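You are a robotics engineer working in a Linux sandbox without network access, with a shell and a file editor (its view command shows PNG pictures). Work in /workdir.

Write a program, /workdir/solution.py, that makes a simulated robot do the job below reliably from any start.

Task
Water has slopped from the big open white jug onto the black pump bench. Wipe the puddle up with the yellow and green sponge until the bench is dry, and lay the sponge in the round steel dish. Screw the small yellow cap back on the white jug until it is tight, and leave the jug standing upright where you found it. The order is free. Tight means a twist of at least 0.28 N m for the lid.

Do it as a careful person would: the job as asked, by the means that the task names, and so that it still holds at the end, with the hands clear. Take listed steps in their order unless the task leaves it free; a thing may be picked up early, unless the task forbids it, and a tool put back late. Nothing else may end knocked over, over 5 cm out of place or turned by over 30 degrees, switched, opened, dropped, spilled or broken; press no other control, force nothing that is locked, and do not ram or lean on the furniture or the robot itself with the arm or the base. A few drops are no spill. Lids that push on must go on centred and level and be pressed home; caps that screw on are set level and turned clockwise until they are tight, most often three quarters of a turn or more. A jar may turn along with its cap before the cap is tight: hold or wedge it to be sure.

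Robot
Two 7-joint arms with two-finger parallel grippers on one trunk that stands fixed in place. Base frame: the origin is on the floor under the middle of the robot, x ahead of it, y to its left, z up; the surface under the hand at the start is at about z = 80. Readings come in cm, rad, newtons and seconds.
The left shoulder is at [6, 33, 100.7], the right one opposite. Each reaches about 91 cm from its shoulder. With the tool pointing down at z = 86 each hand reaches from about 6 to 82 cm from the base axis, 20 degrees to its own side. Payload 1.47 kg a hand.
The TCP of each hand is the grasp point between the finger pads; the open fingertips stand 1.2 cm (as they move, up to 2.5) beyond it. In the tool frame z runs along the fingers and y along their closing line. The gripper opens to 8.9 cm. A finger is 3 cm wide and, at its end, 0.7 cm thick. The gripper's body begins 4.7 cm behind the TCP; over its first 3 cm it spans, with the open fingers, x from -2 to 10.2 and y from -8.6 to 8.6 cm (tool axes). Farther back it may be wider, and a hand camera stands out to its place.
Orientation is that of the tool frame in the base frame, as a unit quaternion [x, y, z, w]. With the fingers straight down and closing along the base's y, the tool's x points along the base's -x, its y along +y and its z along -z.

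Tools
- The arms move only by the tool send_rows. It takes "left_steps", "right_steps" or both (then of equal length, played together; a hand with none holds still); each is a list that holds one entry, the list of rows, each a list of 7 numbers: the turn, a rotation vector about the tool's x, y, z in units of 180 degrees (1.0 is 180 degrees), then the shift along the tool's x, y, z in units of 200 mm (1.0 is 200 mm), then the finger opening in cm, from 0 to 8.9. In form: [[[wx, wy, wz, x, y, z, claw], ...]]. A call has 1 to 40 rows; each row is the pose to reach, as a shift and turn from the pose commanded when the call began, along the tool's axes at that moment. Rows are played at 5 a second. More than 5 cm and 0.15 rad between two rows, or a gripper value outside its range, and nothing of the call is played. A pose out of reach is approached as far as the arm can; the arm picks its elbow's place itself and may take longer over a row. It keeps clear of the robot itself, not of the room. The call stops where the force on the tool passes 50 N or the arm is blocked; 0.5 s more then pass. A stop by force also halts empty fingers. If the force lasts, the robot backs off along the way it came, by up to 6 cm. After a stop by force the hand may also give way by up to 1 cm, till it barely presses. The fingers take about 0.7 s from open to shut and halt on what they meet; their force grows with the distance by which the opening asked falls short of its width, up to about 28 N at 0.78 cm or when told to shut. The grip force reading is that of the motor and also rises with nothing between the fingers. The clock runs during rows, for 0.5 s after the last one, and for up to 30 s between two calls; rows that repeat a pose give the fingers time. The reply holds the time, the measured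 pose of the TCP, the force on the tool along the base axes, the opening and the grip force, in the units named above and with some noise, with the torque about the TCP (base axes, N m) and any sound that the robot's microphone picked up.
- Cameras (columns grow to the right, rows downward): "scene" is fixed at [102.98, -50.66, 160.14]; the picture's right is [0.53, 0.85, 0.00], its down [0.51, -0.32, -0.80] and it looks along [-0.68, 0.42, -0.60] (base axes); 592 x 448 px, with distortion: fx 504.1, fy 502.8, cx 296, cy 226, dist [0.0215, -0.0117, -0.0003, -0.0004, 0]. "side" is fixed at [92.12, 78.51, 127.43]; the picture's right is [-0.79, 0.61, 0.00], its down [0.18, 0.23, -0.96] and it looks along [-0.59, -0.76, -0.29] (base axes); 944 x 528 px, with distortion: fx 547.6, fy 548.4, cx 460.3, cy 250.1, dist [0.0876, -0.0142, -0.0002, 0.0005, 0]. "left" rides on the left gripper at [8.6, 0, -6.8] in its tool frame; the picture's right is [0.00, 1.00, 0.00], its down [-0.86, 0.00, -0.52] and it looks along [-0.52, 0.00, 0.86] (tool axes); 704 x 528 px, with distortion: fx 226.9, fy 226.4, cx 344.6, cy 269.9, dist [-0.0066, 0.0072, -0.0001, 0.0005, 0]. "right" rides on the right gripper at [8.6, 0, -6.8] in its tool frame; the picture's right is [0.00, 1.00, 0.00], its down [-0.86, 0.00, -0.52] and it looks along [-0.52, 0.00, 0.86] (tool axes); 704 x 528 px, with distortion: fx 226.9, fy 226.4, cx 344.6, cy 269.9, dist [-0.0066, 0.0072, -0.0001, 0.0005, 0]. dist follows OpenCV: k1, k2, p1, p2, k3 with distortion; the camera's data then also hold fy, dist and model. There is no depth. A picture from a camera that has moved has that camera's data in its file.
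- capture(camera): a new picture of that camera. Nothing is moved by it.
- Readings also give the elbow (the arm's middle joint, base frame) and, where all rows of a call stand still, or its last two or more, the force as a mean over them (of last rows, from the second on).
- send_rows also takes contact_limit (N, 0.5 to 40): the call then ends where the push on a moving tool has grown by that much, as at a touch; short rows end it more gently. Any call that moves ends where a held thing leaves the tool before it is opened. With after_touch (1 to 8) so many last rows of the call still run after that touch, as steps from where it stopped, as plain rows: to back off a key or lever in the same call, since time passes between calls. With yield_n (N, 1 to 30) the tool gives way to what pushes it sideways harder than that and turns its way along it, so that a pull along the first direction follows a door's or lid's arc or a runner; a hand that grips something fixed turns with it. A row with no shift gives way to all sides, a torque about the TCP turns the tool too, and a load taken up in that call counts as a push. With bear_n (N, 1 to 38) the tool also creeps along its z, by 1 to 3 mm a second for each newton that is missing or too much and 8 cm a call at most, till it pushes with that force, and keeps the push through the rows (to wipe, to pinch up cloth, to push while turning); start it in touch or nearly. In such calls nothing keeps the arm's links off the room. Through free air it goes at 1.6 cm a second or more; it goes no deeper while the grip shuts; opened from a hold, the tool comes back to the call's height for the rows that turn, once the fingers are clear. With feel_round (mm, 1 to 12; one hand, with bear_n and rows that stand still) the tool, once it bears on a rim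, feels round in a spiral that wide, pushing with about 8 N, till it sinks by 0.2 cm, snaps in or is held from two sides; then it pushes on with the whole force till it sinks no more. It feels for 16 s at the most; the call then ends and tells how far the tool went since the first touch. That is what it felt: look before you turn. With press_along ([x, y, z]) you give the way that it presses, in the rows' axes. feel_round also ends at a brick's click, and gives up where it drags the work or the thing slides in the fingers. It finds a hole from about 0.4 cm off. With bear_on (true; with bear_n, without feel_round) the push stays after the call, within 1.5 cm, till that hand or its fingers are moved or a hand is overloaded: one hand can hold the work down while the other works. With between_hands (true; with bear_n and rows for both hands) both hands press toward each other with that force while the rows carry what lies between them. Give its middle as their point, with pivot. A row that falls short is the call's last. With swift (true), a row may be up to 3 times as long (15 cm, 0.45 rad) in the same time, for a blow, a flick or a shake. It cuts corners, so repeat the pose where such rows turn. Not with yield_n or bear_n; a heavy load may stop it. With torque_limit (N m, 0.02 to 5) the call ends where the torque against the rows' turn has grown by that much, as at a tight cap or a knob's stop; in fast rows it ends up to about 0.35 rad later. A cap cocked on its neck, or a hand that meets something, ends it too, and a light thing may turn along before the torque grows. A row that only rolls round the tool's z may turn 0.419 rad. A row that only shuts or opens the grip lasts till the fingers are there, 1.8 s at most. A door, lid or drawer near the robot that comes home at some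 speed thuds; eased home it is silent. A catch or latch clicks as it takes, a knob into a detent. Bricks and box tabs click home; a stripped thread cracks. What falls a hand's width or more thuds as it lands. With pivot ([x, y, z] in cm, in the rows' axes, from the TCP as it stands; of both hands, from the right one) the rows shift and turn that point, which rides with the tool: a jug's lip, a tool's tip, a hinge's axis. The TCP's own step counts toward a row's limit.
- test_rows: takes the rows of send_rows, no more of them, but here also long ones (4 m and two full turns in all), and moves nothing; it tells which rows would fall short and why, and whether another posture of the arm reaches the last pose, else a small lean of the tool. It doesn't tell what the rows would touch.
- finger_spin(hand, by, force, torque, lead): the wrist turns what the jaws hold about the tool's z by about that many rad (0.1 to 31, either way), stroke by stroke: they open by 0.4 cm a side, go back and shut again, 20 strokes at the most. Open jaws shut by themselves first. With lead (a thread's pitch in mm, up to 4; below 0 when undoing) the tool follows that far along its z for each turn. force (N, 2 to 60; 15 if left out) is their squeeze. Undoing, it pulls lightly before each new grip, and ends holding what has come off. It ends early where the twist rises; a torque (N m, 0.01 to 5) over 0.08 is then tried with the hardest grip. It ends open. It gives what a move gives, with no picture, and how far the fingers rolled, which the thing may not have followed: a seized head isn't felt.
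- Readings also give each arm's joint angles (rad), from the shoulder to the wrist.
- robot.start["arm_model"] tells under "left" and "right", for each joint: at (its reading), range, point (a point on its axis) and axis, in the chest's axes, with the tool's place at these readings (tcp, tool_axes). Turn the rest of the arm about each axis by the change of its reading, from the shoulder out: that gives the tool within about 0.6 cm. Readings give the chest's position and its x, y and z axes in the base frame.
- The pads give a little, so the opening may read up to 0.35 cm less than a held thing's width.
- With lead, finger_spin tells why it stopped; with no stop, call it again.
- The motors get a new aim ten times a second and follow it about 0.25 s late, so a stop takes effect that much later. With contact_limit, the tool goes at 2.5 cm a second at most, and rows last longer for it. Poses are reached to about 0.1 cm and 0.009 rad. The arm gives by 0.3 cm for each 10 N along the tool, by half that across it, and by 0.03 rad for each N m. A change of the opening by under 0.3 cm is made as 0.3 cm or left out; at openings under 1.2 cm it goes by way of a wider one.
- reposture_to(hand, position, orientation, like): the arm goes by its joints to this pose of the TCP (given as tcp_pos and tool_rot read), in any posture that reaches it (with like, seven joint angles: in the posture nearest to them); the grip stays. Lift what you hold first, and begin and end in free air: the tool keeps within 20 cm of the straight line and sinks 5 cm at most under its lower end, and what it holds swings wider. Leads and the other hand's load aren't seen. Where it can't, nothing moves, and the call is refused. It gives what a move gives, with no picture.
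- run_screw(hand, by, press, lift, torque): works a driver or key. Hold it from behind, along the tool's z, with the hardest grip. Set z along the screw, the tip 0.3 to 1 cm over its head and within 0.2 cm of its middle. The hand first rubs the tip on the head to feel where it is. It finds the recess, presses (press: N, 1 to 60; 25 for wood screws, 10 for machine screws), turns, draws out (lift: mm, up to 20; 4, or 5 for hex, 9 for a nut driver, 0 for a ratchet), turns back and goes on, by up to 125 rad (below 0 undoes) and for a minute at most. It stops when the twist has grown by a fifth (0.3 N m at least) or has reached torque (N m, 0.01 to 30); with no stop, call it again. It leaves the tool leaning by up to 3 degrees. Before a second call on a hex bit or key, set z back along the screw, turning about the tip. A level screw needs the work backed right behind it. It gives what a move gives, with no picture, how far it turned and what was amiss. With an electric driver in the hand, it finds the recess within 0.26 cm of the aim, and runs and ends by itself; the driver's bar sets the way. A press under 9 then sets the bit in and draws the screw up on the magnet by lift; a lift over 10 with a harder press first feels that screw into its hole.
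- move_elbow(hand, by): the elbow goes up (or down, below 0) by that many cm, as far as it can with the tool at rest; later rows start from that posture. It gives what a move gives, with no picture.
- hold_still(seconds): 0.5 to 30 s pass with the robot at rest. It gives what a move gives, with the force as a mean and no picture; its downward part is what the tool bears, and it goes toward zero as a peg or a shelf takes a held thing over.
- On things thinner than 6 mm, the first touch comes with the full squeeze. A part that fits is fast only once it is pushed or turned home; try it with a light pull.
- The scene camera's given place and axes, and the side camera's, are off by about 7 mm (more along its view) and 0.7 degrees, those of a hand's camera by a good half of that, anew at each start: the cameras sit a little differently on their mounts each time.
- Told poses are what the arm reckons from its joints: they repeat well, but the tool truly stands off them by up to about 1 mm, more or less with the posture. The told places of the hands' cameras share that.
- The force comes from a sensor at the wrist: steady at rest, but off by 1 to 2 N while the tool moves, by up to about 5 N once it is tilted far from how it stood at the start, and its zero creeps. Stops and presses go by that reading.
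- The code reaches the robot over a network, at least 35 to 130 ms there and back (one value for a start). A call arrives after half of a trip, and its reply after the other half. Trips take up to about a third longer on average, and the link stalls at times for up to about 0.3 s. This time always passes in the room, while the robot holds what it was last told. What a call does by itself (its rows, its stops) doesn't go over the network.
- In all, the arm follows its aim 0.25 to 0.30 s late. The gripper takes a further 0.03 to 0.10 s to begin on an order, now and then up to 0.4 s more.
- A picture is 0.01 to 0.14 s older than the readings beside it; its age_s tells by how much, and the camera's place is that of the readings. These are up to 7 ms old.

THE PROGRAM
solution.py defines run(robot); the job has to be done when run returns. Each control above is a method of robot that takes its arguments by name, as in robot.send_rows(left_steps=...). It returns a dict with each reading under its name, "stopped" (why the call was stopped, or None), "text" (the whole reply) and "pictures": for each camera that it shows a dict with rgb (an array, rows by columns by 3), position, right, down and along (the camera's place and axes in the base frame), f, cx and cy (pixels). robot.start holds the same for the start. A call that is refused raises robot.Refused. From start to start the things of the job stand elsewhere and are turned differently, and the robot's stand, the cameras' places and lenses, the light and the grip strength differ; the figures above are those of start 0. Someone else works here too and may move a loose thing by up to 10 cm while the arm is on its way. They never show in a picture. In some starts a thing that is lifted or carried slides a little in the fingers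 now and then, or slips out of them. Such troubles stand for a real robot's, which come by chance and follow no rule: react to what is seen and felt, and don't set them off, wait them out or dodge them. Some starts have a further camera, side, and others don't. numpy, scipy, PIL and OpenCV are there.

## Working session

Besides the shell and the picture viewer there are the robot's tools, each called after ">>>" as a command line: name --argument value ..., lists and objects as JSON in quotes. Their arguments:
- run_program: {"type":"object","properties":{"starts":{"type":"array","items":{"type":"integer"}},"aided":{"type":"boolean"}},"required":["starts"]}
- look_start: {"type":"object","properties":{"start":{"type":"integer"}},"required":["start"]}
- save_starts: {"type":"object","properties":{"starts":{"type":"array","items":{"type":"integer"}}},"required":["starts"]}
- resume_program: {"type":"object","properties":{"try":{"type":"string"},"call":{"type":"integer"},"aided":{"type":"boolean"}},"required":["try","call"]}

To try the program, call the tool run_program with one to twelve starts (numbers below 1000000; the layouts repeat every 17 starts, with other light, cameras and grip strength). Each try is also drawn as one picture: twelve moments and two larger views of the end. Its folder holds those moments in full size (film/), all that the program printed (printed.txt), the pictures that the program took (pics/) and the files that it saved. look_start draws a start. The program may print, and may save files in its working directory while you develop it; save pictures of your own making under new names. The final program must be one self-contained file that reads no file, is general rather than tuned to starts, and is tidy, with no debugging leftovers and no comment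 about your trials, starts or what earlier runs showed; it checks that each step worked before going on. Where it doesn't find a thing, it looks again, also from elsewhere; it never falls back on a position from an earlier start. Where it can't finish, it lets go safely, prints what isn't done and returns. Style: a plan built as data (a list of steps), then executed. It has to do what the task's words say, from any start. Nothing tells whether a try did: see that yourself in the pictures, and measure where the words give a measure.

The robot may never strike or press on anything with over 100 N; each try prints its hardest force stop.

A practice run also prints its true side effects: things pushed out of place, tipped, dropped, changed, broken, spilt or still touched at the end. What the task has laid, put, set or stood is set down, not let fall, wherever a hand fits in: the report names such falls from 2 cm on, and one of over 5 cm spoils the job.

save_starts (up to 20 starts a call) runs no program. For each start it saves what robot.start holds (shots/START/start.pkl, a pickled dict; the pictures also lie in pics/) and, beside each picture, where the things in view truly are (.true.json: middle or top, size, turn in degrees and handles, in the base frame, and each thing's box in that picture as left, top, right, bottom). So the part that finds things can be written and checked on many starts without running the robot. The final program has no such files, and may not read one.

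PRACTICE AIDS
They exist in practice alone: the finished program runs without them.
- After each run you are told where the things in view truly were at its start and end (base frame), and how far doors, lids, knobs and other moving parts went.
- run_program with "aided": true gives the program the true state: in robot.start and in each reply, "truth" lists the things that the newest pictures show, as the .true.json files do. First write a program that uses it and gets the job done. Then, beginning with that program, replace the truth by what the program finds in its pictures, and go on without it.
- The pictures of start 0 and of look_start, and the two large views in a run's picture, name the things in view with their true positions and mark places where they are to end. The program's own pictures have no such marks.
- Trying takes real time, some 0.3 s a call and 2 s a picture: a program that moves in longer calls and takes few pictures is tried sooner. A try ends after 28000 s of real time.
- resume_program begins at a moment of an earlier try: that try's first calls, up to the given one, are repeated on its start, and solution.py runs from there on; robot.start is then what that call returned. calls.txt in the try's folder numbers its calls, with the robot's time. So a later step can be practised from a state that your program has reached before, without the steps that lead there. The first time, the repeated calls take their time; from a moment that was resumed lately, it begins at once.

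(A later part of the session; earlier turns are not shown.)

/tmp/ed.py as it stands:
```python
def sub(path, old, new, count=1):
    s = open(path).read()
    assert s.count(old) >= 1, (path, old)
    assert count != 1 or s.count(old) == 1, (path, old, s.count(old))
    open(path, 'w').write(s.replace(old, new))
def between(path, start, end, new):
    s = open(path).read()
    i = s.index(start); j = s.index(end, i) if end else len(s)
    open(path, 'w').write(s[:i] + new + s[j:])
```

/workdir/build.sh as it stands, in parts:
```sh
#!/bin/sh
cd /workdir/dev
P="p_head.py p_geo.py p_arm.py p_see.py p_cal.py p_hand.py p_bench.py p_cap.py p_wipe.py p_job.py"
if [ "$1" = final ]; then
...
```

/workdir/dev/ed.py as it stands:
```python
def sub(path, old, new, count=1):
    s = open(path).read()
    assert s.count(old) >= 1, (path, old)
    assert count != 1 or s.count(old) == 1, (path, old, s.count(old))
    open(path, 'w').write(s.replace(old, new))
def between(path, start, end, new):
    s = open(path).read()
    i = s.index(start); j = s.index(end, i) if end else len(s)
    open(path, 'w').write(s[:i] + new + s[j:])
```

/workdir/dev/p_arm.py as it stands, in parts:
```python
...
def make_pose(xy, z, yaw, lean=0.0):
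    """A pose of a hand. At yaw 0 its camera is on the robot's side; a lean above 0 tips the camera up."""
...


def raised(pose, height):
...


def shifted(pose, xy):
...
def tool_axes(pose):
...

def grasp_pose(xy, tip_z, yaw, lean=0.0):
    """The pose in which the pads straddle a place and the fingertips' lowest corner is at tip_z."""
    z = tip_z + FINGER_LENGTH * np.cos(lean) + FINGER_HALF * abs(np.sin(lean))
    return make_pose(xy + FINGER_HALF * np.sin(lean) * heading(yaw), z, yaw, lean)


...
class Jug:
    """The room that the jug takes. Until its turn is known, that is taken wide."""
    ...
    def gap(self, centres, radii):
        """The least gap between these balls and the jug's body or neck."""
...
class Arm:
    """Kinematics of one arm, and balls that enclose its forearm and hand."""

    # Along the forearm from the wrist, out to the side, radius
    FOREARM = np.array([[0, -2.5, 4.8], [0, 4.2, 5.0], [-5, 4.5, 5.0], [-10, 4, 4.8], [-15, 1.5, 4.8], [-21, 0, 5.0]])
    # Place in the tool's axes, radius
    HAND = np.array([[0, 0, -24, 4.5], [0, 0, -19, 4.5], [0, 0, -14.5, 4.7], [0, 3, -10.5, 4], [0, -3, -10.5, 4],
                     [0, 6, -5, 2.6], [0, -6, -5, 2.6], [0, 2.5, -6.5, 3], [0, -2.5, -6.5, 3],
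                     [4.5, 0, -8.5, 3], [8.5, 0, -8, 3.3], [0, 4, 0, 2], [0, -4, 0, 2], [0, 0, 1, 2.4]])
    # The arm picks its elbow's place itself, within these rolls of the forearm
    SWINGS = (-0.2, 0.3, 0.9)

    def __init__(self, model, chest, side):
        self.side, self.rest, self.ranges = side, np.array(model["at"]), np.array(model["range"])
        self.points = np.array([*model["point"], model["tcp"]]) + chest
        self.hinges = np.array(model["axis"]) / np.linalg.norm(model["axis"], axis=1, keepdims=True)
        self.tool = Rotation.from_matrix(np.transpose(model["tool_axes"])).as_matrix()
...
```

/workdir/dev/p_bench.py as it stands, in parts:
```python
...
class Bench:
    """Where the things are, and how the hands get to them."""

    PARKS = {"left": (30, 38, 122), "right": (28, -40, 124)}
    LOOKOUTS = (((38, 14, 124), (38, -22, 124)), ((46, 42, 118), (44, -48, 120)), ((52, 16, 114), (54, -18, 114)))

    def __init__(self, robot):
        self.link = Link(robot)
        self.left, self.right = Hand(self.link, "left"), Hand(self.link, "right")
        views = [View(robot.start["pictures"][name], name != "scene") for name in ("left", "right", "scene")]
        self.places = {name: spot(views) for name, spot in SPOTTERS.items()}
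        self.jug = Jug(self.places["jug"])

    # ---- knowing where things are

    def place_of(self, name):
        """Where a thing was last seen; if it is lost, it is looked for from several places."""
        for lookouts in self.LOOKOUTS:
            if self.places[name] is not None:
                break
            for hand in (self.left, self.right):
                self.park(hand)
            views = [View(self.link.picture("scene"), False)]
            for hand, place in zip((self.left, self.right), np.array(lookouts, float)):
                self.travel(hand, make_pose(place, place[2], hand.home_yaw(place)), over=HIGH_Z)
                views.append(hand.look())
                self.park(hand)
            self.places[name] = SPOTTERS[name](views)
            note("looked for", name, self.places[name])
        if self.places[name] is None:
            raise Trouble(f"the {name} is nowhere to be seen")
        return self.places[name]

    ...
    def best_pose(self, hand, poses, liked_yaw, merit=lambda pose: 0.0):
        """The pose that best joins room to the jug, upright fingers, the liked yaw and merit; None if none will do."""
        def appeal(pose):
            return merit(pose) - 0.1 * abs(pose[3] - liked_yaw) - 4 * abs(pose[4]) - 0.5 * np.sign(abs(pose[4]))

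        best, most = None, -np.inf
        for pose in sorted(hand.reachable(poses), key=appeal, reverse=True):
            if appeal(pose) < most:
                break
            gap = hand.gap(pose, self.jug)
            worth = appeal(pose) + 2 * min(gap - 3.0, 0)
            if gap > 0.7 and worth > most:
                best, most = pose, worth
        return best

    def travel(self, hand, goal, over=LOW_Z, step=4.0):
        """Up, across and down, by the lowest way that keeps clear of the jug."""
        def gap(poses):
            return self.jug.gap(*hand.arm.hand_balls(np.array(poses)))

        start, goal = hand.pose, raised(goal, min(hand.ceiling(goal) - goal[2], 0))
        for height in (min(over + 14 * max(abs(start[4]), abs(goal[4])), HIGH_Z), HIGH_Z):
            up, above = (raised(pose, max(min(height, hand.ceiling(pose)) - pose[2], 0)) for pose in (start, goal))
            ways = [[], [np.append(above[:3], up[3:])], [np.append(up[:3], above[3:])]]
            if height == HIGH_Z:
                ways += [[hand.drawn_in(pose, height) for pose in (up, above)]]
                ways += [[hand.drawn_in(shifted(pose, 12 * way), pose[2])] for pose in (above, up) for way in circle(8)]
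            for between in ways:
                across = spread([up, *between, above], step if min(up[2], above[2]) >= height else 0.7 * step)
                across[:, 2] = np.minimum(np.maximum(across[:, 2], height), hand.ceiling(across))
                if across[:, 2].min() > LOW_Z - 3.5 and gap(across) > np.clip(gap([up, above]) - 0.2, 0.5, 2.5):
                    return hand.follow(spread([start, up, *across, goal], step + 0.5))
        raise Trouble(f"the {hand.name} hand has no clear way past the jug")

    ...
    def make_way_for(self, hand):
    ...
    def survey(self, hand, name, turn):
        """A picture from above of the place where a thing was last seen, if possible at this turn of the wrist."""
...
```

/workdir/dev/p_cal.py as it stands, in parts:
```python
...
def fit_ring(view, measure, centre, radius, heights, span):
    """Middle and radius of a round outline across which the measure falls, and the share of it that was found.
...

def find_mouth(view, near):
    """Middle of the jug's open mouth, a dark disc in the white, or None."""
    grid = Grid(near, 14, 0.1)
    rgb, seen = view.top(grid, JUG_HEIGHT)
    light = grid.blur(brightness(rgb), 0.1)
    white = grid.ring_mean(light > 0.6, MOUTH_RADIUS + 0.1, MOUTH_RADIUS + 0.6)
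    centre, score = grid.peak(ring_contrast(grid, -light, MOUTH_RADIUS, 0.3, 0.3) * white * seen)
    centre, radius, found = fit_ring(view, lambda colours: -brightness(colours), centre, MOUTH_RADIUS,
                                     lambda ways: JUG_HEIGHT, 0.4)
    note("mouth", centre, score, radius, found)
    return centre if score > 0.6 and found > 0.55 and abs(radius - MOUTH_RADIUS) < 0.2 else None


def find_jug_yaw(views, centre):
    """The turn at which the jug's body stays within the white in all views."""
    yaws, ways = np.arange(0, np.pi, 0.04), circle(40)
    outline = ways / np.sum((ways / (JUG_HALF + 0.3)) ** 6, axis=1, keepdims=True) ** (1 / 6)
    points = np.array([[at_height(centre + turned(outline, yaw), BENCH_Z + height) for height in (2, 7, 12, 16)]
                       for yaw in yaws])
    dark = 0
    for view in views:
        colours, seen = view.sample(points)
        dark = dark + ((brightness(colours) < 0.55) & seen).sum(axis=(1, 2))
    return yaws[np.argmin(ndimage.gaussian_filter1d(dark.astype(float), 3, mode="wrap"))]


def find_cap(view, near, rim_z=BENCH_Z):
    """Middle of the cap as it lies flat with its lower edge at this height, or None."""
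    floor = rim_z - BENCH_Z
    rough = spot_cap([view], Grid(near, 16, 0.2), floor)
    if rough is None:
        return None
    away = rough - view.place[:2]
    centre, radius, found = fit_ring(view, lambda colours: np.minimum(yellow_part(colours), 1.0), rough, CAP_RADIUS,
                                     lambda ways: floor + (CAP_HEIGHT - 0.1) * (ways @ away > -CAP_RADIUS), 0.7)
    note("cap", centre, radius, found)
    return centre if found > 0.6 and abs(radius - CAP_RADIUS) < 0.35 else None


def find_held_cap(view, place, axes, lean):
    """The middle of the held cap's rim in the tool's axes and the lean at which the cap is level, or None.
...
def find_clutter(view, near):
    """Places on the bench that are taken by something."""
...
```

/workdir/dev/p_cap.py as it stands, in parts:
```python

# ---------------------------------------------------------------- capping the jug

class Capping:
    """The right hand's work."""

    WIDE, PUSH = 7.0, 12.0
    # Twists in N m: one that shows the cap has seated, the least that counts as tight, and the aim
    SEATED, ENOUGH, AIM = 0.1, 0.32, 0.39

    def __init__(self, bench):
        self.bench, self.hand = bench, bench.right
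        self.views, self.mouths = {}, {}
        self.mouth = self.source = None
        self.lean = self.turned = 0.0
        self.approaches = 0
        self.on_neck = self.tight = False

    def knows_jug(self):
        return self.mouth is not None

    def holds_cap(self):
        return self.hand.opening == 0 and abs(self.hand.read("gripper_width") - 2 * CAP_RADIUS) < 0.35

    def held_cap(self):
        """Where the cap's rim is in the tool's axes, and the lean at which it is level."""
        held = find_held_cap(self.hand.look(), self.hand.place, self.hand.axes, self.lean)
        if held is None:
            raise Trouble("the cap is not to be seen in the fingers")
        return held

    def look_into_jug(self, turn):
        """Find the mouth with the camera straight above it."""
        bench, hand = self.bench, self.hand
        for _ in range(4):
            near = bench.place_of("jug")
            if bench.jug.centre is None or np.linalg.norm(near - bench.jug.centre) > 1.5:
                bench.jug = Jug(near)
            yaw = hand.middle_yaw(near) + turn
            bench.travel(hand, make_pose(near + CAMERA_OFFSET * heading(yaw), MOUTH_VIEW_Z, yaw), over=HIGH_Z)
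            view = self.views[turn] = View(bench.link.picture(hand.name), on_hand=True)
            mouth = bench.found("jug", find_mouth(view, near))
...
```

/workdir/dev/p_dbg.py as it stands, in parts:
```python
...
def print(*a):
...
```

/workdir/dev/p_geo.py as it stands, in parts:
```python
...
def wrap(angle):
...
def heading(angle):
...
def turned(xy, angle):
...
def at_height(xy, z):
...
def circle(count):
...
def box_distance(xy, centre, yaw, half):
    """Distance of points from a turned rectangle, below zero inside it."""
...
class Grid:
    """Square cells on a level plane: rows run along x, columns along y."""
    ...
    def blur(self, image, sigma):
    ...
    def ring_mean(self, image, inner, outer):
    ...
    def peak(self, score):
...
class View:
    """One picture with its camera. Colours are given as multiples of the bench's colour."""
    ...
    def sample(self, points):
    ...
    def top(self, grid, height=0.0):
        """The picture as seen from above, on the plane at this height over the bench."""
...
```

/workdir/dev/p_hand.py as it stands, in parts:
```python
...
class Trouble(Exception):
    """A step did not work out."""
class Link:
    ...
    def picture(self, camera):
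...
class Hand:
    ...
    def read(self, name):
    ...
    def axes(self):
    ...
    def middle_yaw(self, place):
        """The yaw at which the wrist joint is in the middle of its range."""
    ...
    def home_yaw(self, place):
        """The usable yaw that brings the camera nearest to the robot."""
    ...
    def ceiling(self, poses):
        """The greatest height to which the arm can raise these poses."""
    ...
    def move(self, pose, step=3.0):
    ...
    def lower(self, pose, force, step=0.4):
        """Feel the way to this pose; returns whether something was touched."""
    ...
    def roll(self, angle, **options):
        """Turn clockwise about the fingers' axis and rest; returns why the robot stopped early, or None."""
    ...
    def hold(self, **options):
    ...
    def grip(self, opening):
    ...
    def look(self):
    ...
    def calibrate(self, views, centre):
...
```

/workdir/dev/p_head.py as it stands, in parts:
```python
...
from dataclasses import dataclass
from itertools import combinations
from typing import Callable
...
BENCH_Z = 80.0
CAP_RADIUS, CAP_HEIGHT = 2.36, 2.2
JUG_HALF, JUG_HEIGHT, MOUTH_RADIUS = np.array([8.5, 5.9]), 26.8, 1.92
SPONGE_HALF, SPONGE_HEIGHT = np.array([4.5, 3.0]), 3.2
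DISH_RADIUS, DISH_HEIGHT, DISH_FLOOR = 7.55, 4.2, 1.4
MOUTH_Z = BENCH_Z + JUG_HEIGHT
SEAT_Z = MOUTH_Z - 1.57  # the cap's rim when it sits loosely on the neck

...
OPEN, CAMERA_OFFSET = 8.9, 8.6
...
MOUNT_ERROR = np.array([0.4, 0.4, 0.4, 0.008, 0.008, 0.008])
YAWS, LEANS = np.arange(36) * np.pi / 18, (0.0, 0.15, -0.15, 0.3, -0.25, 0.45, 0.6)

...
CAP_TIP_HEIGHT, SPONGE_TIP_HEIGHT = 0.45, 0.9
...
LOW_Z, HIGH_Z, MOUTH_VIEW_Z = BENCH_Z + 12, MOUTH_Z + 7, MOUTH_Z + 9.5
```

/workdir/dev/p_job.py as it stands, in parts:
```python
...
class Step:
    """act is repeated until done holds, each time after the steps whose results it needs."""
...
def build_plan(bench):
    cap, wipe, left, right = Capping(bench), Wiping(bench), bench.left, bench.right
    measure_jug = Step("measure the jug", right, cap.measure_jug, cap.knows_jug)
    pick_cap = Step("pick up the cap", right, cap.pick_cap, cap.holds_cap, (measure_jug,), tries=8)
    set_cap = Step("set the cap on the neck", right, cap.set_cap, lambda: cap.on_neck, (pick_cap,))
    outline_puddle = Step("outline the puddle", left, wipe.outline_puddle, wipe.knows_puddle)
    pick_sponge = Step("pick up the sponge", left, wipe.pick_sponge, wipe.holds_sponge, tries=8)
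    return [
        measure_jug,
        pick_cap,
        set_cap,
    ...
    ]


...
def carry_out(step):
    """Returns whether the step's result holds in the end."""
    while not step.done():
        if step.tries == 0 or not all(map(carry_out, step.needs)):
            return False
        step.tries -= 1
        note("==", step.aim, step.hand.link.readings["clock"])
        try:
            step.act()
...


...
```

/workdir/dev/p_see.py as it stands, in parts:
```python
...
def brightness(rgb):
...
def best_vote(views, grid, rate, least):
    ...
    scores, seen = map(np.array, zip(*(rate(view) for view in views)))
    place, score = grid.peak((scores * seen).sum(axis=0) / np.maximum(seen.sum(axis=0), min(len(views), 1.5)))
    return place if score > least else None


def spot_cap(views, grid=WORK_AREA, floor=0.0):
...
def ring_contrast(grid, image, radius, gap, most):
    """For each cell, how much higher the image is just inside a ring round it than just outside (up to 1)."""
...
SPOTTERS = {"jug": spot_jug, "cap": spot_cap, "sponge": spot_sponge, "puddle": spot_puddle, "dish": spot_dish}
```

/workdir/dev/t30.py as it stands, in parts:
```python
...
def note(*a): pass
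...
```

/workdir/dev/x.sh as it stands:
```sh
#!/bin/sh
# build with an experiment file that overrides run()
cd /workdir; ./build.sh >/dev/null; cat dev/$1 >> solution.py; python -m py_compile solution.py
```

```bash
cd /workdir; cat > /tmp/p4.py <<'EOF'
exec(open('/workdir/dev/ed.py').read())
import os; os.chdir('/workdir/dev')
sub('p_head.py', 'JUG_HALF, JUG_HEIGHT, MOUTH_RADIUS = np.array([8.5, 5.9]), 26.8, 1.92', 'JUG_HALF, JUG_HEIGHT = np.array([8.5, 5.9]), 26.8\nMOUTH_RADIUS, MOUTH_HEIGHT = 2.01, 25.45  # the opening as a camera sees it')
sub('p_head.py', 'MOUTH_Z = BENCH_Z + JUG_HEIGHT\nSEAT_Z = MOUTH_Z - 1.57', 'NECK_Z = BENCH_Z + JUG_HEIGHT\nSEAT_Z = NECK_Z - 1.57')
for f in ('p_head.py','p_arm.py','p_cap.py'):
    s=open(f).read().replace('MOUTH_Z','NECK_Z'); open(f,'w').write(s)
sub('p_head.py', '(0.0, 0.15, -0.15, 0.3, -0.25, 0.45, 0.6)', '(0.0, 0.15, -0.15, 0.3, -0.27, 0.45, -0.4, 0.6, -0.52)')
sub('p_arm.py', '''[[0, 0, -24, 4.5], [0, 0, -19, 4.5], [0, 0, -14.5, 4.7], [0, 3, -10.5, 4], [0, -3, -10.5, 4],
                     [0, 6, -5, 2.6], [0, -6, -5, 2.6], [0, 2.5, -6.5, 3], [0, -2.5, -6.5, 3],
                     [4.5, 0, -8.5, 3], [8.5, 0, -8, 3.3], [0, 4, 0, 2], [0, -4, 0, 2], [0, 0, 1, 2.4]])''',
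'''[[0, 0, -24, 4.5], [0, 0, -19, 4.5], [0, 0, -14.5, 5.2], [0, 3, -10.5, 4], [0, -3, -10.5, 4],
                     [0, 6, -5, 2.6], [0, -6, -5, 2.6], [0, 2.5, -6.5, 3], [0, -2.5, -6.5, 3], [-3.8, 0, -10, 2.9],
                     [4.5, 0, -8.5, 3], [8.5, 0, -8, 3.3], [0, 4, 0.3, 2], [0, -4, 0.3, 2], [0, 0, 0.7, 2]])''')
sub('p_bench.py', 'worth = appeal(pose) + 2 * min(gap - 3.0, 0)\n            if gap > 0.7', 'worth = appeal(pose) + 2 * min(gap - 2.5, 0)\n            if gap > 0.5')
sub('p_bench.py', 'np.clip(gap([up, above]) - 0.2, 0.5, 2.5)', 'np.clip(gap([up, above]) - 0.2, 0.3, 2.5)')
sub('p_see.py', '''    place, score = grid.peak((scores * seen).sum(axis=0) / np.maximum(seen.sum(axis=0), min(len(views), 1.5)))
''', '''    place, score = grid.peak((scores * seen).sum(axis=0) / np.maximum(seen.sum(axis=0), min(len(views), 1.5)))
    if score <= least:  # the thing may be hidden from all views but one
        place, score = grid.peak((scores * seen).max(axis=0) - 0.2)
''')
between('p_cal.py', 'def find_mouth(', 'def find_jug_yaw(', '''def find_mouth(view, near):
    """Middle of the jug's open mouth, a dark disc in the white, or None."""
    grid = Grid(near, 14, 0.1)
    rgb, seen = view.top(grid, MOUTH_HEIGHT)
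    light = grid.blur(brightness(rgb), 0.1)
    white = grid.ring_mean(light > 0.6, MOUTH_RADIUS + 0.15, MOUTH_RADIUS + 0.7)
    centre, score = grid.peak(ring_contrast(grid, -light, MOUTH_RADIUS, 0.35, 0.3) * white * seen)
    centre, radius, found = fit_ring(view, lambda colours: -brightness(colours), centre, MOUTH_RADIUS,
                                     lambda ways: MOUTH_HEIGHT, 0.45)
    note("mouth", centre, score, radius, found)
    return centre if score > 0.6 and found > 0.55 and abs(radius - MOUTH_RADIUS) < 0.2 else None


def find_mouth_past_cap(view, mouth):
    """Middle of the mouth from the arc that the held cap leaves in view; None unless that is at the expected place."""
    ways = heading(np.arctan2(*(view.place[:2] - mouth)[::-1]) + np.linspace(-1.2, 1.2, 25))
    along = np.linspace(-0.8, 0.8, 65)
    colours, _ = view.sample(at_height(mouth + (MOUTH_RADIUS + along[:, None]) * ways[:, None], BENCH_Z + MOUTH_HEIGHT))
    rise = ndimage.gaussian_filter1d(brightness(colours), 3, axis=1, order=1, mode="nearest")
    fit = least_squares(lambda shift: ways @ shift - along[rise.argmax(axis=1)], [0, 0], loss="soft_l1", f_scale=0.05)
    note("arc", fit.x, np.median(np.abs(fit.fun)), np.median(rise.max(axis=1)))
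    clear = np.median(np.abs(fit.fun)) < 0.06 and np.median(rise.max(axis=1)) > 0.012
    return mouth + fit.x if clear and np.linalg.norm(fit.x) < 0.5 else None


''')
sub('p_cal.py', '''    return centre if found > 0.6 and abs(radius - CAP_RADIUS) < 0.35 else None
''', '''    return centre if found > 0.6 and -0.25 < radius - CAP_RADIUS < (0.2 if floor else 0.4) else None


def is_upside_down(view, cap):
    """The cap's open side shows a bright rim round a darker inside."""
    radii = np.arange(1.6, 2.33, 0.05)
    light = brightness(view.sample(at_height(cap + radii[:, None, None] * circle(48), BENCH_Z + CAP_HEIGHT))[0])
    note("hollow", np.median(light[radii > 2.02].max(axis=0) - light[radii < 1.92].mean(axis=0)))
    return np.median(light[radii > 2.02].max(axis=0) - light[radii < 1.92].mean(axis=0)) > 0.27
''')
sub('p_bench.py', '''    LOOKOUTS = (((38, 14, 124), (38, -22, 124)), ((46, 42, 118), (44, -48, 120)), ((52, 16, 114), (54, -18, 114)))
''', '''    LOOKOUTS = (((38, 14, 124), (38, -22, 124)), ((46, 42, 118), (46, -64, 119)),
                ((52, 16, 114), (61, -38, 115)), ((34, -4, 118), (32, -50, 118)))
''')
sub('p_bench.py', '''        self.jug = Jug(self.places["jug"])
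''', '''        self.jug = Jug(self.places["jug"])
        self.lookouts = {name: cycle(self.LOOKOUTS) for name in SPOTTERS}
''')
sub('p_bench.py', '''        for lookouts in self.LOOKOUTS:
''', '''        for _ in self.LOOKOUTS:
''')
sub('p_bench.py', 'np.array(lookouts, float)', 'np.array(next(self.lookouts[name]), float)')
sub('p_head.py', 'from itertools import combinations', 'from itertools import combinations, cycle')
open('p_cap.py','w').write('''

# ---------------------------------------------------------------- capping the jug

class Capping:
    """The right hand's work."""

    WIDE, PUSH = 7.0, 12.0
    # Twists in N m: one that shows the cap has seated, the least that counts as tight, and the aim
    SEATED, ENOUGH, AIM = 0.1, 0.32, 0.39
    # Two leans, a quarter turn apart, that the hand can take close to the bench
    CAMERA_UP, CAMERA_DOWN = 1.05, 1.05 - np.pi / 2

    def __init__(self, bench):
        self.bench, self.hand = bench, bench.right
        self.views, self.mouth = {}, None
        self.source = self.first_place = self.first_clutter = None
        self.lean = self.turned = 0.0
        self.approaches = 0
        self.upside_down = self.on_neck = self.tight = False

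    def knows_jug(self):
        return self.mouth is not None

    def holds_cap(self):
        return self.hand.opening == 0 and abs(self.hand.read("gripper_width") - 2 * CAP_RADIUS) < 0.35

    def holds_cap_upright(self):
        return self.holds_cap() and not self.upside_down

    # ---- the jug

    def look_into_jug(self, turn):
        """Find the mouth with the camera straight above it."""
        bench, hand = self.bench, self.hand
        for _ in range(4):
            near = bench.place_of("jug")
            if bench.jug.centre is None or np.linalg.norm(near - bench.jug.centre) > 1.5:
                bench.jug = Jug(near)
            yaw = hand.middle_yaw(near) + turn
            bench.travel(hand, make_pose(near + CAMERA_OFFSET * heading(yaw), MOUTH_VIEW_Z, yaw), over=HIGH_Z)
            view = self.views[turn] = View(bench.link.picture(hand.name), on_hand=True)
            mouth = bench.found("jug", find_mouth(view, near))
            if np.linalg.norm(view.place[:2] - mouth) < 0.7:
                return mouth
        raise Trouble("the jug does not stay in one place")

    def measure_jug(self):
        """Look from two opposite sides, so that the camera's errors cancel."""
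        bench, hand = self.bench, self.hand
        self.mouth = None
        bench.make_way_for(hand)
        turn = np.copysign(np.pi / 2, hand.pose[3] - hand.middle_yaw(hand.place))
        first, second = self.look_into_jug(turn), self.look_into_jug(-turn)
        if np.linalg.norm(first - second) > 2.5:
            raise Trouble("the jug was moved between two looks")
        self.mouth = bench.found("jug", (first + second) / 2)
        bench.jug = Jug(self.mouth, find_jug_yaw(self.views.values(), self.mouth), JUG_HALF)
        note("jug", self.mouth, np.degrees(bench.jug.yaw))

    # ---- the cap on the bench

    def grasp_for(self, cap, clutter, turn):
        """The best pose in which to take the cap, with room for the fingers and the camera."""
        def room(pose):
            local = turned(clutter - cap, -pose[3])
            fingers = box_distance(np.abs(local), [0, 4.2], 0.0, [1.6, 0.8]).min(initial=1.5)
            camera = box_distance(local, [-8.0, 0], 0.0, [3.5, 3.0]).min(initial=0.0)
            return 3 * fingers + 8 * camera * max(-pose[4], 0)

        poses = [grasp_pose(cap, BENCH_Z + CAP_TIP_HEIGHT, yaw, lean) for yaw in YAWS for lean in LEANS]
        grasp = self.bench.best_pose(self.hand, poses, self.hand.middle_yaw(cap) + turn, room)
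        if grasp is None:
            raise Trouble("the cap is out of reach")
        note("cap grasp", grasp, room(grasp) / 3, self.hand.gap(grasp, self.bench.jug))
        return grasp

    def close_on_cap(self):
        hand = self.hand
        hand.grip(0.0)
        note("width", hand.read("gripper_width"), hand.read("gripper_force"), hand.place, hand.read("joint angles"))
        if not self.holds_cap():
            hand.grip(self.WIDE)
            raise Trouble("the fingers did not close on the cap")

    def lower_round_cap(self, grasp):
        hand = self.hand
        hand.move(raised(grasp, 2.8))
        if hand.lower(grasp, 5) or hand.place[2] > grasp[2] + 0.5:
            raise Trouble("the hand met something on the way down to the cap")

    def put_cap_down(self, pose):
        self.bench.travel(self.hand, raised(pose, 2), step=3.0)
        self.hand.lower(raised(pose, -0.5), 4, step=0.3)
        self.hand.grip(self.WIDE)

    def pick_cap(self):
        bench, hand = self.bench, self.hand
        # Each new approach comes from another side, as a lamp may glare in the cap.
        turn, self.approaches = wrap(np.pi / 2 - 1.2 * self.approaches), self.approaches + 1
        hand.opening = self.WIDE
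        high = bench.survey(hand, "cap", turn)
        cap = bench.found("cap", find_cap(high, bench.places["cap"]))
        clutter = find_clutter(high, cap)
        clutter = clutter[np.linalg.norm(clutter - cap, axis=1) > CAP_RADIUS + 1.0]
        if self.first_place is None:
            self.first_place, self.first_clutter = cap, clutter
        for _ in range(3):
            grasp = self.grasp_for(cap, clutter, turn)
            bench.travel(hand, raised(grasp, 6.5))
            low = hand.look()
            hand.calibrate([*self.views.values(), high, low], cap)
            aim, cap = cap, bench.found("cap", find_cap(low, cap))
            if np.linalg.norm(cap - aim) < 1.5:
                break
        else:
            raise Trouble("the cap does not stay in one place")
        self.source, self.lean, self.upside_down = shifted(grasp, cap - aim), grasp[4], is_upside_down(low, cap)
        self.lower_round_cap(self.source)
        self.close_on_cap()
        bench.places["cap"] = None
        hand.rise(LOW_Z)

    def turning_place(self):
        """A free place near where the cap first lay, and a yaw at which the hand can lean far both ways there."""
        hand = self.hand

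        def room(place, yaw):
            return (box_distance(self.first_clutter, place, yaw, [13, 5]).min(initial=2.0)
                    - 0.02 * np.linalg.norm(place - self.first_place) - 0.3 * abs(yaw - hand.middle_yaw(place)))

        options = [(place, hand.middle_yaw(place) + turn) for place in Grid(self.first_place, 9, 3).xy.reshape(-1, 2)
                   for turn in np.linspace(-0.9, 0.9, 7)]
        for place, yaw in sorted(options, key=lambda option: -room(*option)):
            poses = [grasp_pose(place, BENCH_Z + 1, yaw, lean) for lean in (self.CAMERA_UP, self.CAMERA_DOWN, self.lean)]
            if all(hand.ceiling(pose) > LOW_Z and hand.gap(pose, self.bench.jug) > 3 for pose in poses):
                note("turning place", place, yaw - hand.middle_yaw(place), room(place, yaw))
                return place, yaw
        raise Trouble("there is no room to turn the cap over")

    def turn_cap_over(self):
        """Two quarter turns about the closing line; between them the cap stands on its edge for a new grip."""
        hand, (place, yaw) = self.hand, self.turning_place()

        def flat(lean):
            return grasp_pose(place, BENCH_Z + CAP_TIP_HEIGHT, yaw, lean)

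        def on_edge(lean_when_flat, lean):
            middle = (at_height(place, BENCH_Z + CAP_HEIGHT / 2) - flat(lean_when_flat)[:3]) @ tool_axes(flat(lean_when_flat))
            pose = make_pose(place, BENCH_Z + CAP_RADIUS, yaw, lean)
            return pose - np.append(tool_axes(pose) @ middle, [0, 0])

        self.put_cap_down(flat(self.lean))
        self.bench.places["cap"] = place
        hand.rise(hand.place[2] + 2.8)
        self.lower_round_cap(flat(self.CAMERA_UP))
        self.close_on_cap()
        self.source, self.lean = flat(self.CAMERA_UP), self.CAMERA_UP
        self.put_cap_down(on_edge(self.CAMERA_UP, self.CAMERA_DOWN))
        hand.move(on_edge(self.CAMERA_DOWN, self.CAMERA_UP))
        self.close_on_cap()
        self.source, self.lean, self.upside_down = flat(self.CAMERA_DOWN), self.CAMERA_DOWN, False
        self.bench.places["cap"] = None
        self.bench.travel(hand, raised(self.source, 8))

    def put_cap_back(self):
        self.put_cap_down(self.source)

    # ---- the cap on the neck

    def hold_cap_over_neck(self):
        """Carry the cap to the jug; returns a picture that shows both."""
        hand, middle = self.hand, self.hand.middle_yaw(self.mouth)
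        over = grasp_pose(self.mouth, NECK_Z + 2.3 + CAP_TIP_HEIGHT, np.clip(hand.pose[3], middle - 2, middle + 2), self.lean)
        self.bench.travel(hand, over, over=over[2])
        return hand.look()

    def seat_cap(self):
        """Lower the held cap level over the mouth, and feel for the neck if it lands on its edge."""
        hand = self.hand
        view = self.hold_cap_over_neck()
        mouth = find_mouth_past_cap(view, self.mouth)
        if mouth is None:
            self.measure_jug()
            view, mouth = self.hold_cap_over_neck(), self.mouth
        held = find_held_cap(view, hand.place, hand.axes, self.lean)
        if held is None:
            self.put_cap_back()
            raise Trouble("the cap does not sit well in the fingers")
        rim, lean = held
        level = make_pose(mouth, 0.0, hand.pose[3], lean)
        level[:3] -= tool_axes(level) @ rim
        hand.move(raised(level, NECK_Z + 0.6))
        touched = hand.lower(raised(level, SEAT_Z - 0.6), 4, step=0.25)
        note("set", touched, hand.place + hand.axes @ rim, hand.read("contact_force"), hand.read("moment"))
        if touched and (hand.place + hand.axes @ rim)[2] > SEAT_Z + 0.4:
            hand.hold(bear_n=8, feel_round=5, press_along=(-hand.axes[2]).tolist())
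            note("felt", hand.place + hand.axes @ rim, hand.read("contact_force"), hand.read("moment"))
        if not touched or (hand.place + hand.axes @ rim)[2] > SEAT_Z + 0.4:
            raise Trouble("the cap did not go over the neck")

    def look_at_neck(self):
        """A picture with the open fingers upright over the neck, and the whole turn of the wrist ahead."""
        hand = self.hand
        above = grasp_pose(self.mouth, SEAT_Z + 6.5, hand.home_yaw(self.mouth))
        hand.rise(above[2])
        self.bench.travel(hand, above, over=HIGH_Z)
        return hand.look()

    def settle_cap(self, yaw):
        """Centre a cap that hangs askew on the neck by closing the fingers on it."""
        hand = self.hand
        grasp = grasp_pose(self.mouth, SEAT_Z + 0.8, yaw)
        hand.opening = OPEN
        hand.move(raised(grasp, 5.5))
        if not hand.lower(grasp, 4, step=0.5):
            hand.grip(2 * CAP_RADIUS + 0.1)
            hand.grip(self.WIDE)

    def check_neck(self):
        """Note whether the cap sits level on the neck; returns its place there."""
        view = self.look_at_neck()
        for turn in (0.0, np.pi / 2, np.pi / 4):
            if find_cap(view, self.mouth, SEAT_Z) is not None or spot_cap([view], Grid(self.mouth, 5, 0.2), JUG_HEIGHT) is None:
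                break
            self.settle_cap(self.hand.home_yaw(self.mouth) - turn)
            view = self.look_at_neck()
        cap = find_cap(view, self.mouth, SEAT_Z)
        self.on_neck = cap is not None
        if not self.on_neck:
            raise Trouble("the cap is not on the neck")
        return cap

    def set_cap(self):
        try:
            self.seat_cap()
        except Trouble as trouble:
            if self.holds_cap() or self.mouth is None:
                raise
            print(f"The cap has left the fingers: {trouble}.")
        self.hand.grip(self.WIDE)
        self.turned = 0.0
        self.check_neck()

    def twist_cap(self):
        """Turn the cap in short strokes, pressing so that the jug stays put; returns the twist reached."""
        hand = self.hand
        unloaded, twist, strained = hand.read("moment")[2], 0.0, 0.0
        hand.grip(0.0)
        while twist < self.AIM and strained < 0.42:
            if not self.holds_cap():
                raise Trouble("the fingers are not on the cap")
            if hand.pose[3] < hand.middle_yaw(hand.place) - hand.WRIST_RANGE + 0.2:
                break
            angle = 0.3 if twist < self.SEATED else 0.07
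            stopped = hand.roll(angle, bear_n=self.PUSH)
            if stopped:
                raise Trouble(f"the turn was stopped: {stopped}")
            self.turned += angle
            strained += angle if twist >= self.SEATED else 0.0
            twist = hand.read("moment")[2] - unloaded
            note("twist", self.turned, twist, hand.place, hand.read("contact_force"))
        return twist

    def screw_cap(self):
        hand = self.hand
        for _ in range(3):
            cap = self.check_neck()
            note("on neck", cap, cap - self.mouth)
            if np.linalg.norm(cap - self.mouth) < 0.5:
                break
            self.mouth = self.bench.jug.centre = cap
        self.lower_round_cap(grasp_pose(self.mouth, SEAT_Z + 0.3, hand.home_yaw(self.mouth)))
        try:
            twist = self.twist_cap()
            if twist >= self.SEATED and self.turned < 1.5:
                hand.roll(-self.turned - 0.3)
                self.turned = 0.0
                raise Trouble("the cap jammed askew, so it was turned back")
        finally:
            hand.grip(self.WIDE)
        hand.rise(MOUTH_VIEW_Z)
        if twist < self.ENOUGH:
            raise Trouble("the cap is not tight yet")
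        self.tight = find_cap(hand.look(), self.mouth, SEAT_Z) is not None
        if not self.tight:
            raise Trouble("the cap is not to be seen on the jug")
''')
sub('p_job.py', '''    set_cap = Step("set the cap on the neck", right, cap.set_cap, lambda: cap.on_neck, (pick_cap,))
''', '''    turn_cap = Step("turn the cap open side down", right, cap.turn_cap_over, cap.holds_cap_upright, (pick_cap,), tries=4)
    set_cap = Step("set the cap on the neck", right, cap.set_cap, lambda: cap.on_neck, (measure_jug, turn_cap))
''')
sub('p_job.py', '''        pick_cap,
        set_cap,''', '''        pick_cap,
        turn_cap,
        set_cap,''')
sub('p_job.py', '''        if step.tries == 0 or not all(map(carry_out, step.needs)):
            return False
''', '''        if step.tries == 0 or not all(map(carry_out, step.needs)):
            return False
        if step.needs and step.done():
            break
''')
EOF
python /tmp/p4.py; ./build.sh; sed -i 's/MOUTH_Z/NECK_Z/' dev/t19.py; python dev/t19.py 0 1
```

```text
1438 ../solution.py
0 - [ 47. -14.] [ 49.3 -43.8] cap turn 1.49 lean 0.00 gap 12.5 viewz 116.3 worst 5.9 35.8 rows 97 36 t 0.2
1 - [ 57. -14.] [ 47.  -31.3] cap turn 1.56 lean -0.15 gap 3.7 viewz 116.3 worst 3.7 12.2 rows 88 33 t 0.3
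2 - [ 52. -24.] [ 43.7 -45.7] cap turn 1.55 lean 0.00 gap 3.0 viewz 116.3 worst 3.0 7.3 rows 96 42 t 0.2
3 - [ 62. -29.] [ 51.3 -43.4] cap turn 1.50 lean -0.15 gap 4.0 viewz 116.3 worst 4.0 10.6 rows 92 30 t 0.3
4 - [ 62. -19.] [ 51.7 -30. ] cap turn 1.49 lean -0.27 gap 3.5 viewz 116.3 worst 3.5 3.3 rows 89 39 t 0.4
5 - [ 52. -19.] [ 45. -51.] cap turn 1.62 lean 0.00 gap 13.4 viewz 116.3 worst 6.0 25.0 rows 104 38 t 0.2
6 - [ 47. -24.] [ 42.  -39.3] cap turn 1.52 lean -0.27 gap 3.4 viewz 116.3 worst 3.4 3.4 rows 92 46 t 0.5
7 - [ 57. -19.] [ 47.  -44.3] cap turn 1.65 lean 0.00 gap 6.7 viewz 116.3 worst 5.9 19.1 rows 98 48 t 0.2
8 - [ 67. -14.] [ 53.1 -31.8] cap turn 1.61 lean -0.15 gap 4.1 viewz 116.3 SLIDE worst 4.1 15.1 rows 92 24 t 0.3
9 - [ 57. -19.] [ 49.  -49.6] cap turn 1.65 lean 0.00 gap 11.3 viewz 116.3 worst 5.8 22.7 rows 101 49 t 0.2
10 - [ 52. -19.] [ 48.1 -50.6] cap turn 1.62 lean 0.00 gap 13.0 viewz 116.3 worst 6.0 22.2 rows 103 41 t 0.2
11 - [ 52. -24.] [ 47.4 -56.5] cap turn 1.55 lean 0.00 gap 15.5 viewz 116.3 worst 6.2 20.3 rows 103 34 t 0.2
12 - [ 52. -14.] [ 49.9 -42.7] cap turn 1.53 lean 0.00 gap 8.9 viewz 116.3 worst 5.8 9.8 rows 97 37 t 0.2
13 - [ 52. -19.] [ 44.7 -35.2] cap turn 1.62 lean -0.15 gap 2.7 viewz 116.3 worst 2.7 8.8 rows 91 40 t 0.3
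14 - [ 57. -19.] [ 48.6 -43.4] cap turn 1.65 lean 0.00 gap 5.1 viewz 116.3 worst 5.1 10.7 rows 96 32 t 0.2
15 - [ 52. -19.] [ 41.4 -53.2] cap turn 1.62 lean 0.00 gap 14.4 viewz 116.3 worst 5.9 27.4 rows 105 39 t 0.2
16 - [ 52. -24.] [ 41.6 -38.8] cap turn 0.85 lean -0.15 gap 2.6 viewz 116.3 worst 2.6 8.0 rows 87 38 t 0.4
```

```bash
cd /workdir; cat > /tmp/p5.py <<'EOF'
exec(open('/workdir/dev/ed.py').read())
import os; os.chdir('/workdir/dev')
sub('p_job.py', '''        if step.needs and step.done():
            break
''', '')
sub('p_job.py', '''    turn_cap = Step("turn the cap open side down", right, cap.turn_cap_over, cap.holds_cap_upright, (pick_cap,), tries=4)
''', '''    turn_cap = Step("hold the cap open side down", right, cap.turn_cap_upright, cap.holds_cap_upright, (pick_cap,))
''')
sub('p_cap.py', '''    def put_cap_down(self, pose):
        self.bench.travel(self.hand, raised(pose, 2), step=3.0)
        self.hand.lower(raised(pose, -0.5), 4, step=0.3)
        self.hand.grip(self.WIDE)
''', '''    def put_cap_down(self, pose):
        self.hand.move(raised(pose, 2))
        self.hand.lower(raised(pose, -0.5), 4, step=0.3)
        note("put down", self.hand.place[2] - pose[2])
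        self.hand.grip(self.WIDE)

    def put_cap_back(self):
        self.bench.travel(self.hand, raised(self.source, 2), step=3.0)
        self.put_cap_down(self.source)
        self.bench.places["cap"] = self.source[:2]
''')
between('p_cap.py', '    def turn_cap_over(self):', '    # ---- the cap on the neck', '''    def turn_cap_upright(self):
        """A cap that lay open side up gets two quarter turns; between them it stands on its edge for a new grip."""
        if not self.upside_down:
            return
        hand, (place, yaw) = self.hand, self.turning_place()

        def flat(lean):
            return grasp_pose(place, BENCH_Z + CAP_TIP_HEIGHT, yaw, lean)

        def on_edge(lean, lean_when_flat):
            middle = at_height(place, BENCH_Z + CAP_HEIGHT / 2) - flat(lean_when_flat)[:3]
            return pose_with(middle @ tool_axes(flat(lean_when_flat)), make_pose(place, BENCH_Z + CAP_RADIUS, yaw, lean))

        self.source = flat(self.lean)
        self.put_cap_back()
        hand.rise(hand.place[2] + 2.8)
        self.source, self.lean = flat(self.CAMERA_UP), self.CAMERA_UP
        self.lower_round_cap(self.source)
        self.close_on_cap()
        hand.rise(hand.place[2] + 2.8)
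        self.put_cap_down(on_edge(self.CAMERA_DOWN, self.CAMERA_UP))
        hand.move(on_edge(self.CAMERA_UP, self.CAMERA_DOWN))
        self.close_on_cap()
        self.source, self.lean, self.upside_down = flat(self.CAMERA_DOWN), self.CAMERA_DOWN, False
        hand.rise(hand.place[2] + 2.8)
        hand.move(raised(self.source, 3))

''')
sub('p_cap.py', '''            raise Trouble("the fingers did not close on the cap")
''', '''            raise Trouble("the fingers did not close on the cap")
        self.bench.places["cap"] = None
''')
sub('p_cap.py', '''        self.close_on_cap()
        bench.places["cap"] = None
''', '''        self.close_on_cap()
''')
sub('p_cap.py', '''        level = make_pose(mouth, 0.0, hand.pose[3], lean)
        level[:3] -= tool_axes(level) @ rim
''', '''        level = pose_with(rim, make_pose(mouth, 0.0, hand.pose[3], lean))
''')
sub('p_cap.py', '''            if self.holds_cap() or self.mouth is None:
                raise
            print(f"The cap has left the fingers: {trouble}.")
''', '''            if self.holds_cap() or self.mouth is None:
                self.mouth = None
                raise
            print(f"The fingers are empty: {trouble}.")
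''')
sub('p_arm.py', '''def grasp_pose(''', '''def pose_with(point, goal):
    """The pose that brings a point, given in the tool's axes, to the goal's place at the goal's yaw and lean."""
    return goal - np.append(tool_axes(goal) @ point, [0, 0])


def grasp_pose(''')
EOF
python /tmp/p5.py; cat > dev/e9.py <<'EOF'

# experiment: turn the cap over on purpose, then let the plan deal with it
def run(robot):
    bench = Bench(robot)
    plan = build_plan(bench)
    carry_out(plan[1])
    cap = plan[1].act.__self__
    cap.upside_down = True
    carry_out(plan[2])
    bench.right.look()
    cap.put_cap_back()
    bench.right.rise(LOW_Z)
    note("NOW THE PLAN")
    for step in plan[:5]:
        if not carry_out(step):
            note("FAILED", step.aim)
EOF
dev/x.sh e9.py
```

```text
(no output)
```

>>> run_program --starts '[4,6,8,11]' --aided true

```text
start 4: the program ran to its end; ended at 164 s after 80 calls; force stops 0; side effects: sponge was laid on the spill, not wiped over it; picture: runs/018_start4/film.png
truly, at the start (base frame, cm): sponge middle [53.3, -14.2, 81.6]; steel parts dish middle [55.4, 41.7, 82.1], turned 131.0 degrees; water jug middle [51.7, -30.0, 93.4], turned -10.0 degrees
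truly, at the end (base frame, cm): sponge middle [53.3, -17.8, 81.6]; steel parts dish middle [55.4, 41.7, 82.1], turned 131.0 degrees; water jug middle [51.8, -30.0, 93.4], turned -10.0 degrees; lid middle [51.8, -30.0, 106.1], turned 88.0 degrees; nut driver middle [72.8, -27.8, 81.6], turned 94.0 degrees
truly, parts that move: pump outlet clamp screw turns from 0 (shut) to 720 (open) degrees: 630 at the start, 630 to 630 on the way, 630 at the end; gauge coupler first cam lever turns from 0 (shut) to 125 (open) degrees: 0 at the start, 0 to 0 on the way, 0 at the end; test valve lever turns from 0 (shut) to 90 (open) degrees: 0 at the start, 0 to 0 on the way, 0 at the end; gauge coupler second cam lever turns from 0 (shut) to 125 (open) degrees: 0 at the start, 0 to 0 on the way, 0 at the end; spare clamp screw turns from 0 (shut) to 720 (open) degrees: 0 at the start, 0 to 0 on the way, 0 at the end; dust cap second cam lever turns from 0 (shut) to 125 (open) degrees: -0 at the start, -0 to -0 on the way, -0 at the end; dust cap first cam lever turns from 0 (shut) to 125 (open) degrees: -0 at the start, -0 to -0 on the way, -0 at the end; gauge needle turns from 0 (shut) to 270 (open) degrees: 0 at the start, 0 to 0 on the way, 0 at the end
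Trouble while trying to hold the cap open side down: the hand met something on the way down to the cap.

start 6: the program ran to its end; ended at 183 s after 98 calls; force stops 0; side effects: sponge was laid on the spill, not wiped over it; picture: runs/018_start6/film.png
truly, at the start (base frame, cm): sponge middle [32.1, -17.9, 81.6]; steel parts dish middle [49.0, 28.9, 82.1], turned -40.0 degrees; water jug middle [42.0, -39.3, 93.4], turned 117.0 degrees; test valve lever middle [56.6, -3.5, 84.5], turned to 0.0 degrees (shut 0.0, open 90.0); battery plug middle [63.5, 23.7, 89.3], turned 90.0 degrees; dust cap second cam lever middle [54.9, 9.8, 81.8], turned to -0.0 degrees (shut 0.0, open 125.0); dust cap middle [57.5, 10.1, 81.8], turned -10.0 degrees; dust cap first cam lever middle [59.9, 8.9, 81.8], turned to -0.0 degrees (shut 0.0, open 125.0); battery lead middle [69.4, 34.3, 98.7]; gauge coupler middle [58.2, -6.0, 82.7], turned -177.0 degrees
truly, at the end (base frame, cm): sponge middle [32.1, -17.9, 81.6]; steel parts dish middle [49.0, 28.9, 82.1], turned -40.0 degrees; water jug middle [42.0, -39.3, 93.4], turned 117.0 degrees; lid middle [42.0, -39.3, 106.1], turned 137.0 degrees; nut driver middle [57.8, -32.8, 81.6], turned 94.0 degrees; pump outlet clamp screw middle [68.4, -50.6, 85.5], turned to 630.0 degrees (shut 0.0, open 720.0)
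truly, parts that move: test valve lever turns from 0 (shut) to 90 (open) degrees: 0 at the start, 0 to 0 on the way, 0 at the end; dust cap second cam lever turns from 0 (shut) to 125 (open) degrees: -0 at the start, -0 to -0 on the way, -0 at the end; dust cap first cam lever turns from 0 (shut) to 125 (open) degrees: -0 at the start, -0 to -0 on the way, -0 at the end; pump outlet clamp screw turns from 0 (shut) to 720 (open) degrees: 630 at the start, 630 to 630 on the way, 630 at the end; gauge coupler first cam lever turns from 0 (shut) to 125 (open) degrees: 0 at the start, 0 to 0 on the way, 0 at the end; gauge coupler second cam lever turns from 0 (shut) to 125 (open) degrees: 0 at the start, 0 to 0 on the way, 0 at the end; spare clamp screw turns from 0 (shut) to 720 (open) degrees: 0 at the start, 0 to 0 on the way, 0 at the end; spare clamp screw turns from 0 (shut) to 720 (open) degrees: 0 at the start, 0 to 0 on the way, 0 at the end

start 8: the program ran to its end; ended at 121 s after 67 calls; force stops 0; side effects: sponge was laid on the spill, not wiped over it; picture: runs/018_start8/film.png
truly, at the start (base frame, cm): sponge middle [66.4, -3.5, 81.6]; steel parts dish middle [63.9, 45.4, 82.1], turned -20.0 degrees; water jug middle [53.1, -31.8, 93.4], turned -92.0 degrees
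truly, at the end (base frame, cm): sponge middle [66.4, -3.5, 81.6]; steel parts dish middle [63.9, 45.4, 82.1], turned -20.0 degrees; water jug middle [53.2, -31.5, 93.4], turned -97.0 degrees; lid middle [53.2, -31.5, 106.1], turned -174.0 degrees; nut driver middle [77.8, -22.8, 81.6], turned 94.0 degrees
truly, parts that move: gauge coupler first cam lever turns from 0 (shut) to 125 (open) degrees: 0 at the start, 0 to 0 on the way, 0 at the end; gauge coupler second cam lever turns from 0 (shut) to 125 (open) degrees: 0 at the start, 0 to 0 on the way, 0 at the end; test valve lever turns from 0 (shut) to 90 (open) degrees: 0 at the start, 0 to 0 on the way, 0 at the end; pump outlet clamp screw turns from 0 (shut) to 720 (open) degrees: 630 at the start, 630 to 630 on the way, 630 at the end; spare clamp screw turns from 0 (shut) to 720 (open) degrees: 0 at the start, 0 to 0 on the way, 0 at the end; dust cap second cam lever turns from 0 (shut) to 125 (open) degrees: -0 at the start, -0 to -0 on the way, -0 at the end; dust cap first cam lever turns from 0 (shut) to 125 (open) degrees: -0 at the start, -0 to -0 on the way, -0 at the end; gauge needle turns from 0 (shut) to 270 (open) degrees: 0 at the start, 0 to 0 on the way, 0 at the end
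Trouble while trying to hold the cap open side down: there is no room to turn the cap over.
Trouble while trying to hold the cap open side down: there is no room to turn the cap over.
Trouble while trying to hold the cap open side down: there is no room to turn the cap over.
Trouble while trying to hold the cap open side down: there is no room to turn the cap over.
Trouble while trying to hold the cap open side down: there is no room to turn the cap over.
Trouble while trying to hold the cap open side down: there is no room to turn the cap over.

start 11: the program ran to its end; ended at 258 s after 142 calls; force stops 0; side effects: sponge was laid on the spill, not wiped over it; picture: runs/018_start11/film.png
truly, at the start (base frame, cm): sponge middle [40.2, -22.9, 81.6]; steel parts dish middle [44.2, 19.2, 82.1], turned 72.0 degrees; water jug middle [47.4, -56.5, 93.4], turned 14.0 degrees; test valve lever middle [61.6, -3.5, 84.5], turned to 0.0 degrees (shut 0.0, open 90.0); gauge needle middle [63.3, -8.1, 85.5], turned to 0.0 degrees (shut 0.0, open 270.0); dust cap second cam lever middle [59.9, 9.8, 81.8], turned to -0.0 degrees (shut 0.0, open 125.0); gauge coupler middle [63.2, -6.0, 82.7], turned -177.0 degrees
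truly, at the end (base frame, cm): sponge middle [40.2, -22.9, 81.6]; steel parts dish middle [44.2, 19.2, 82.1], turned 72.0 degrees; water jug middle [47.4, -56.5, 93.4], turned 14.0 degrees; lid middle [47.4, -56.5, 106.1], turned 44.0 degrees; pump outlet clamp screw middle [73.4, -50.6, 85.5], turned to 630.0 degrees (shut 0.0, open 720.0); timber offcut middle [74.0, -61.4, 81.8], turned 90.0 degrees
truly, parts that move: test valve lever turns from 0 (shut) to 90 (open) degrees: 0 at the start, 0 to 0 on the way, 0 at the end; gauge needle turns from 0 (shut) to 270 (open) degrees: 0 at the start, 0 to 0 on the way, 0 at the end; dust cap second cam lever turns from 0 (shut) to 125 (open) degrees: -0 at the start, -0 to -0 on the way, -0 at the end; pump outlet clamp screw turns from 0 (shut) to 720 (open) degrees: 630 at the start, 630 to 630 on the way, 630 at the end; gauge coupler first cam lever turns from 0 (shut) to 125 (open) degrees: 0 at the start, 0 to 0 on the way, 0 at the end; gauge coupler second cam lever turns from 0 (shut) to 125 (open) degrees: 0 at the start, 0 to 0 on the way, 0 at the end; spare clamp screw turns from 0 (shut) to 720 (open) degrees: 0 at the start, 0 to 0 on the way, 0 at the end; spare clamp screw turns from 0 (shut) to 720 (open) degrees: 0 at the start, 0 to 0 on the way, 0 at the end
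Trouble while trying to set the cap on the neck: the right hand did not reach [ 48.1 -56.8 112.3]: None.
Trouble while trying to measure the jug: the jug is not to be seen where it was.
Trouble while trying to measure the jug: the jug is not to be seen where it was.
Trouble while trying to measure the jug: the jug is not to be seen where it was.
```

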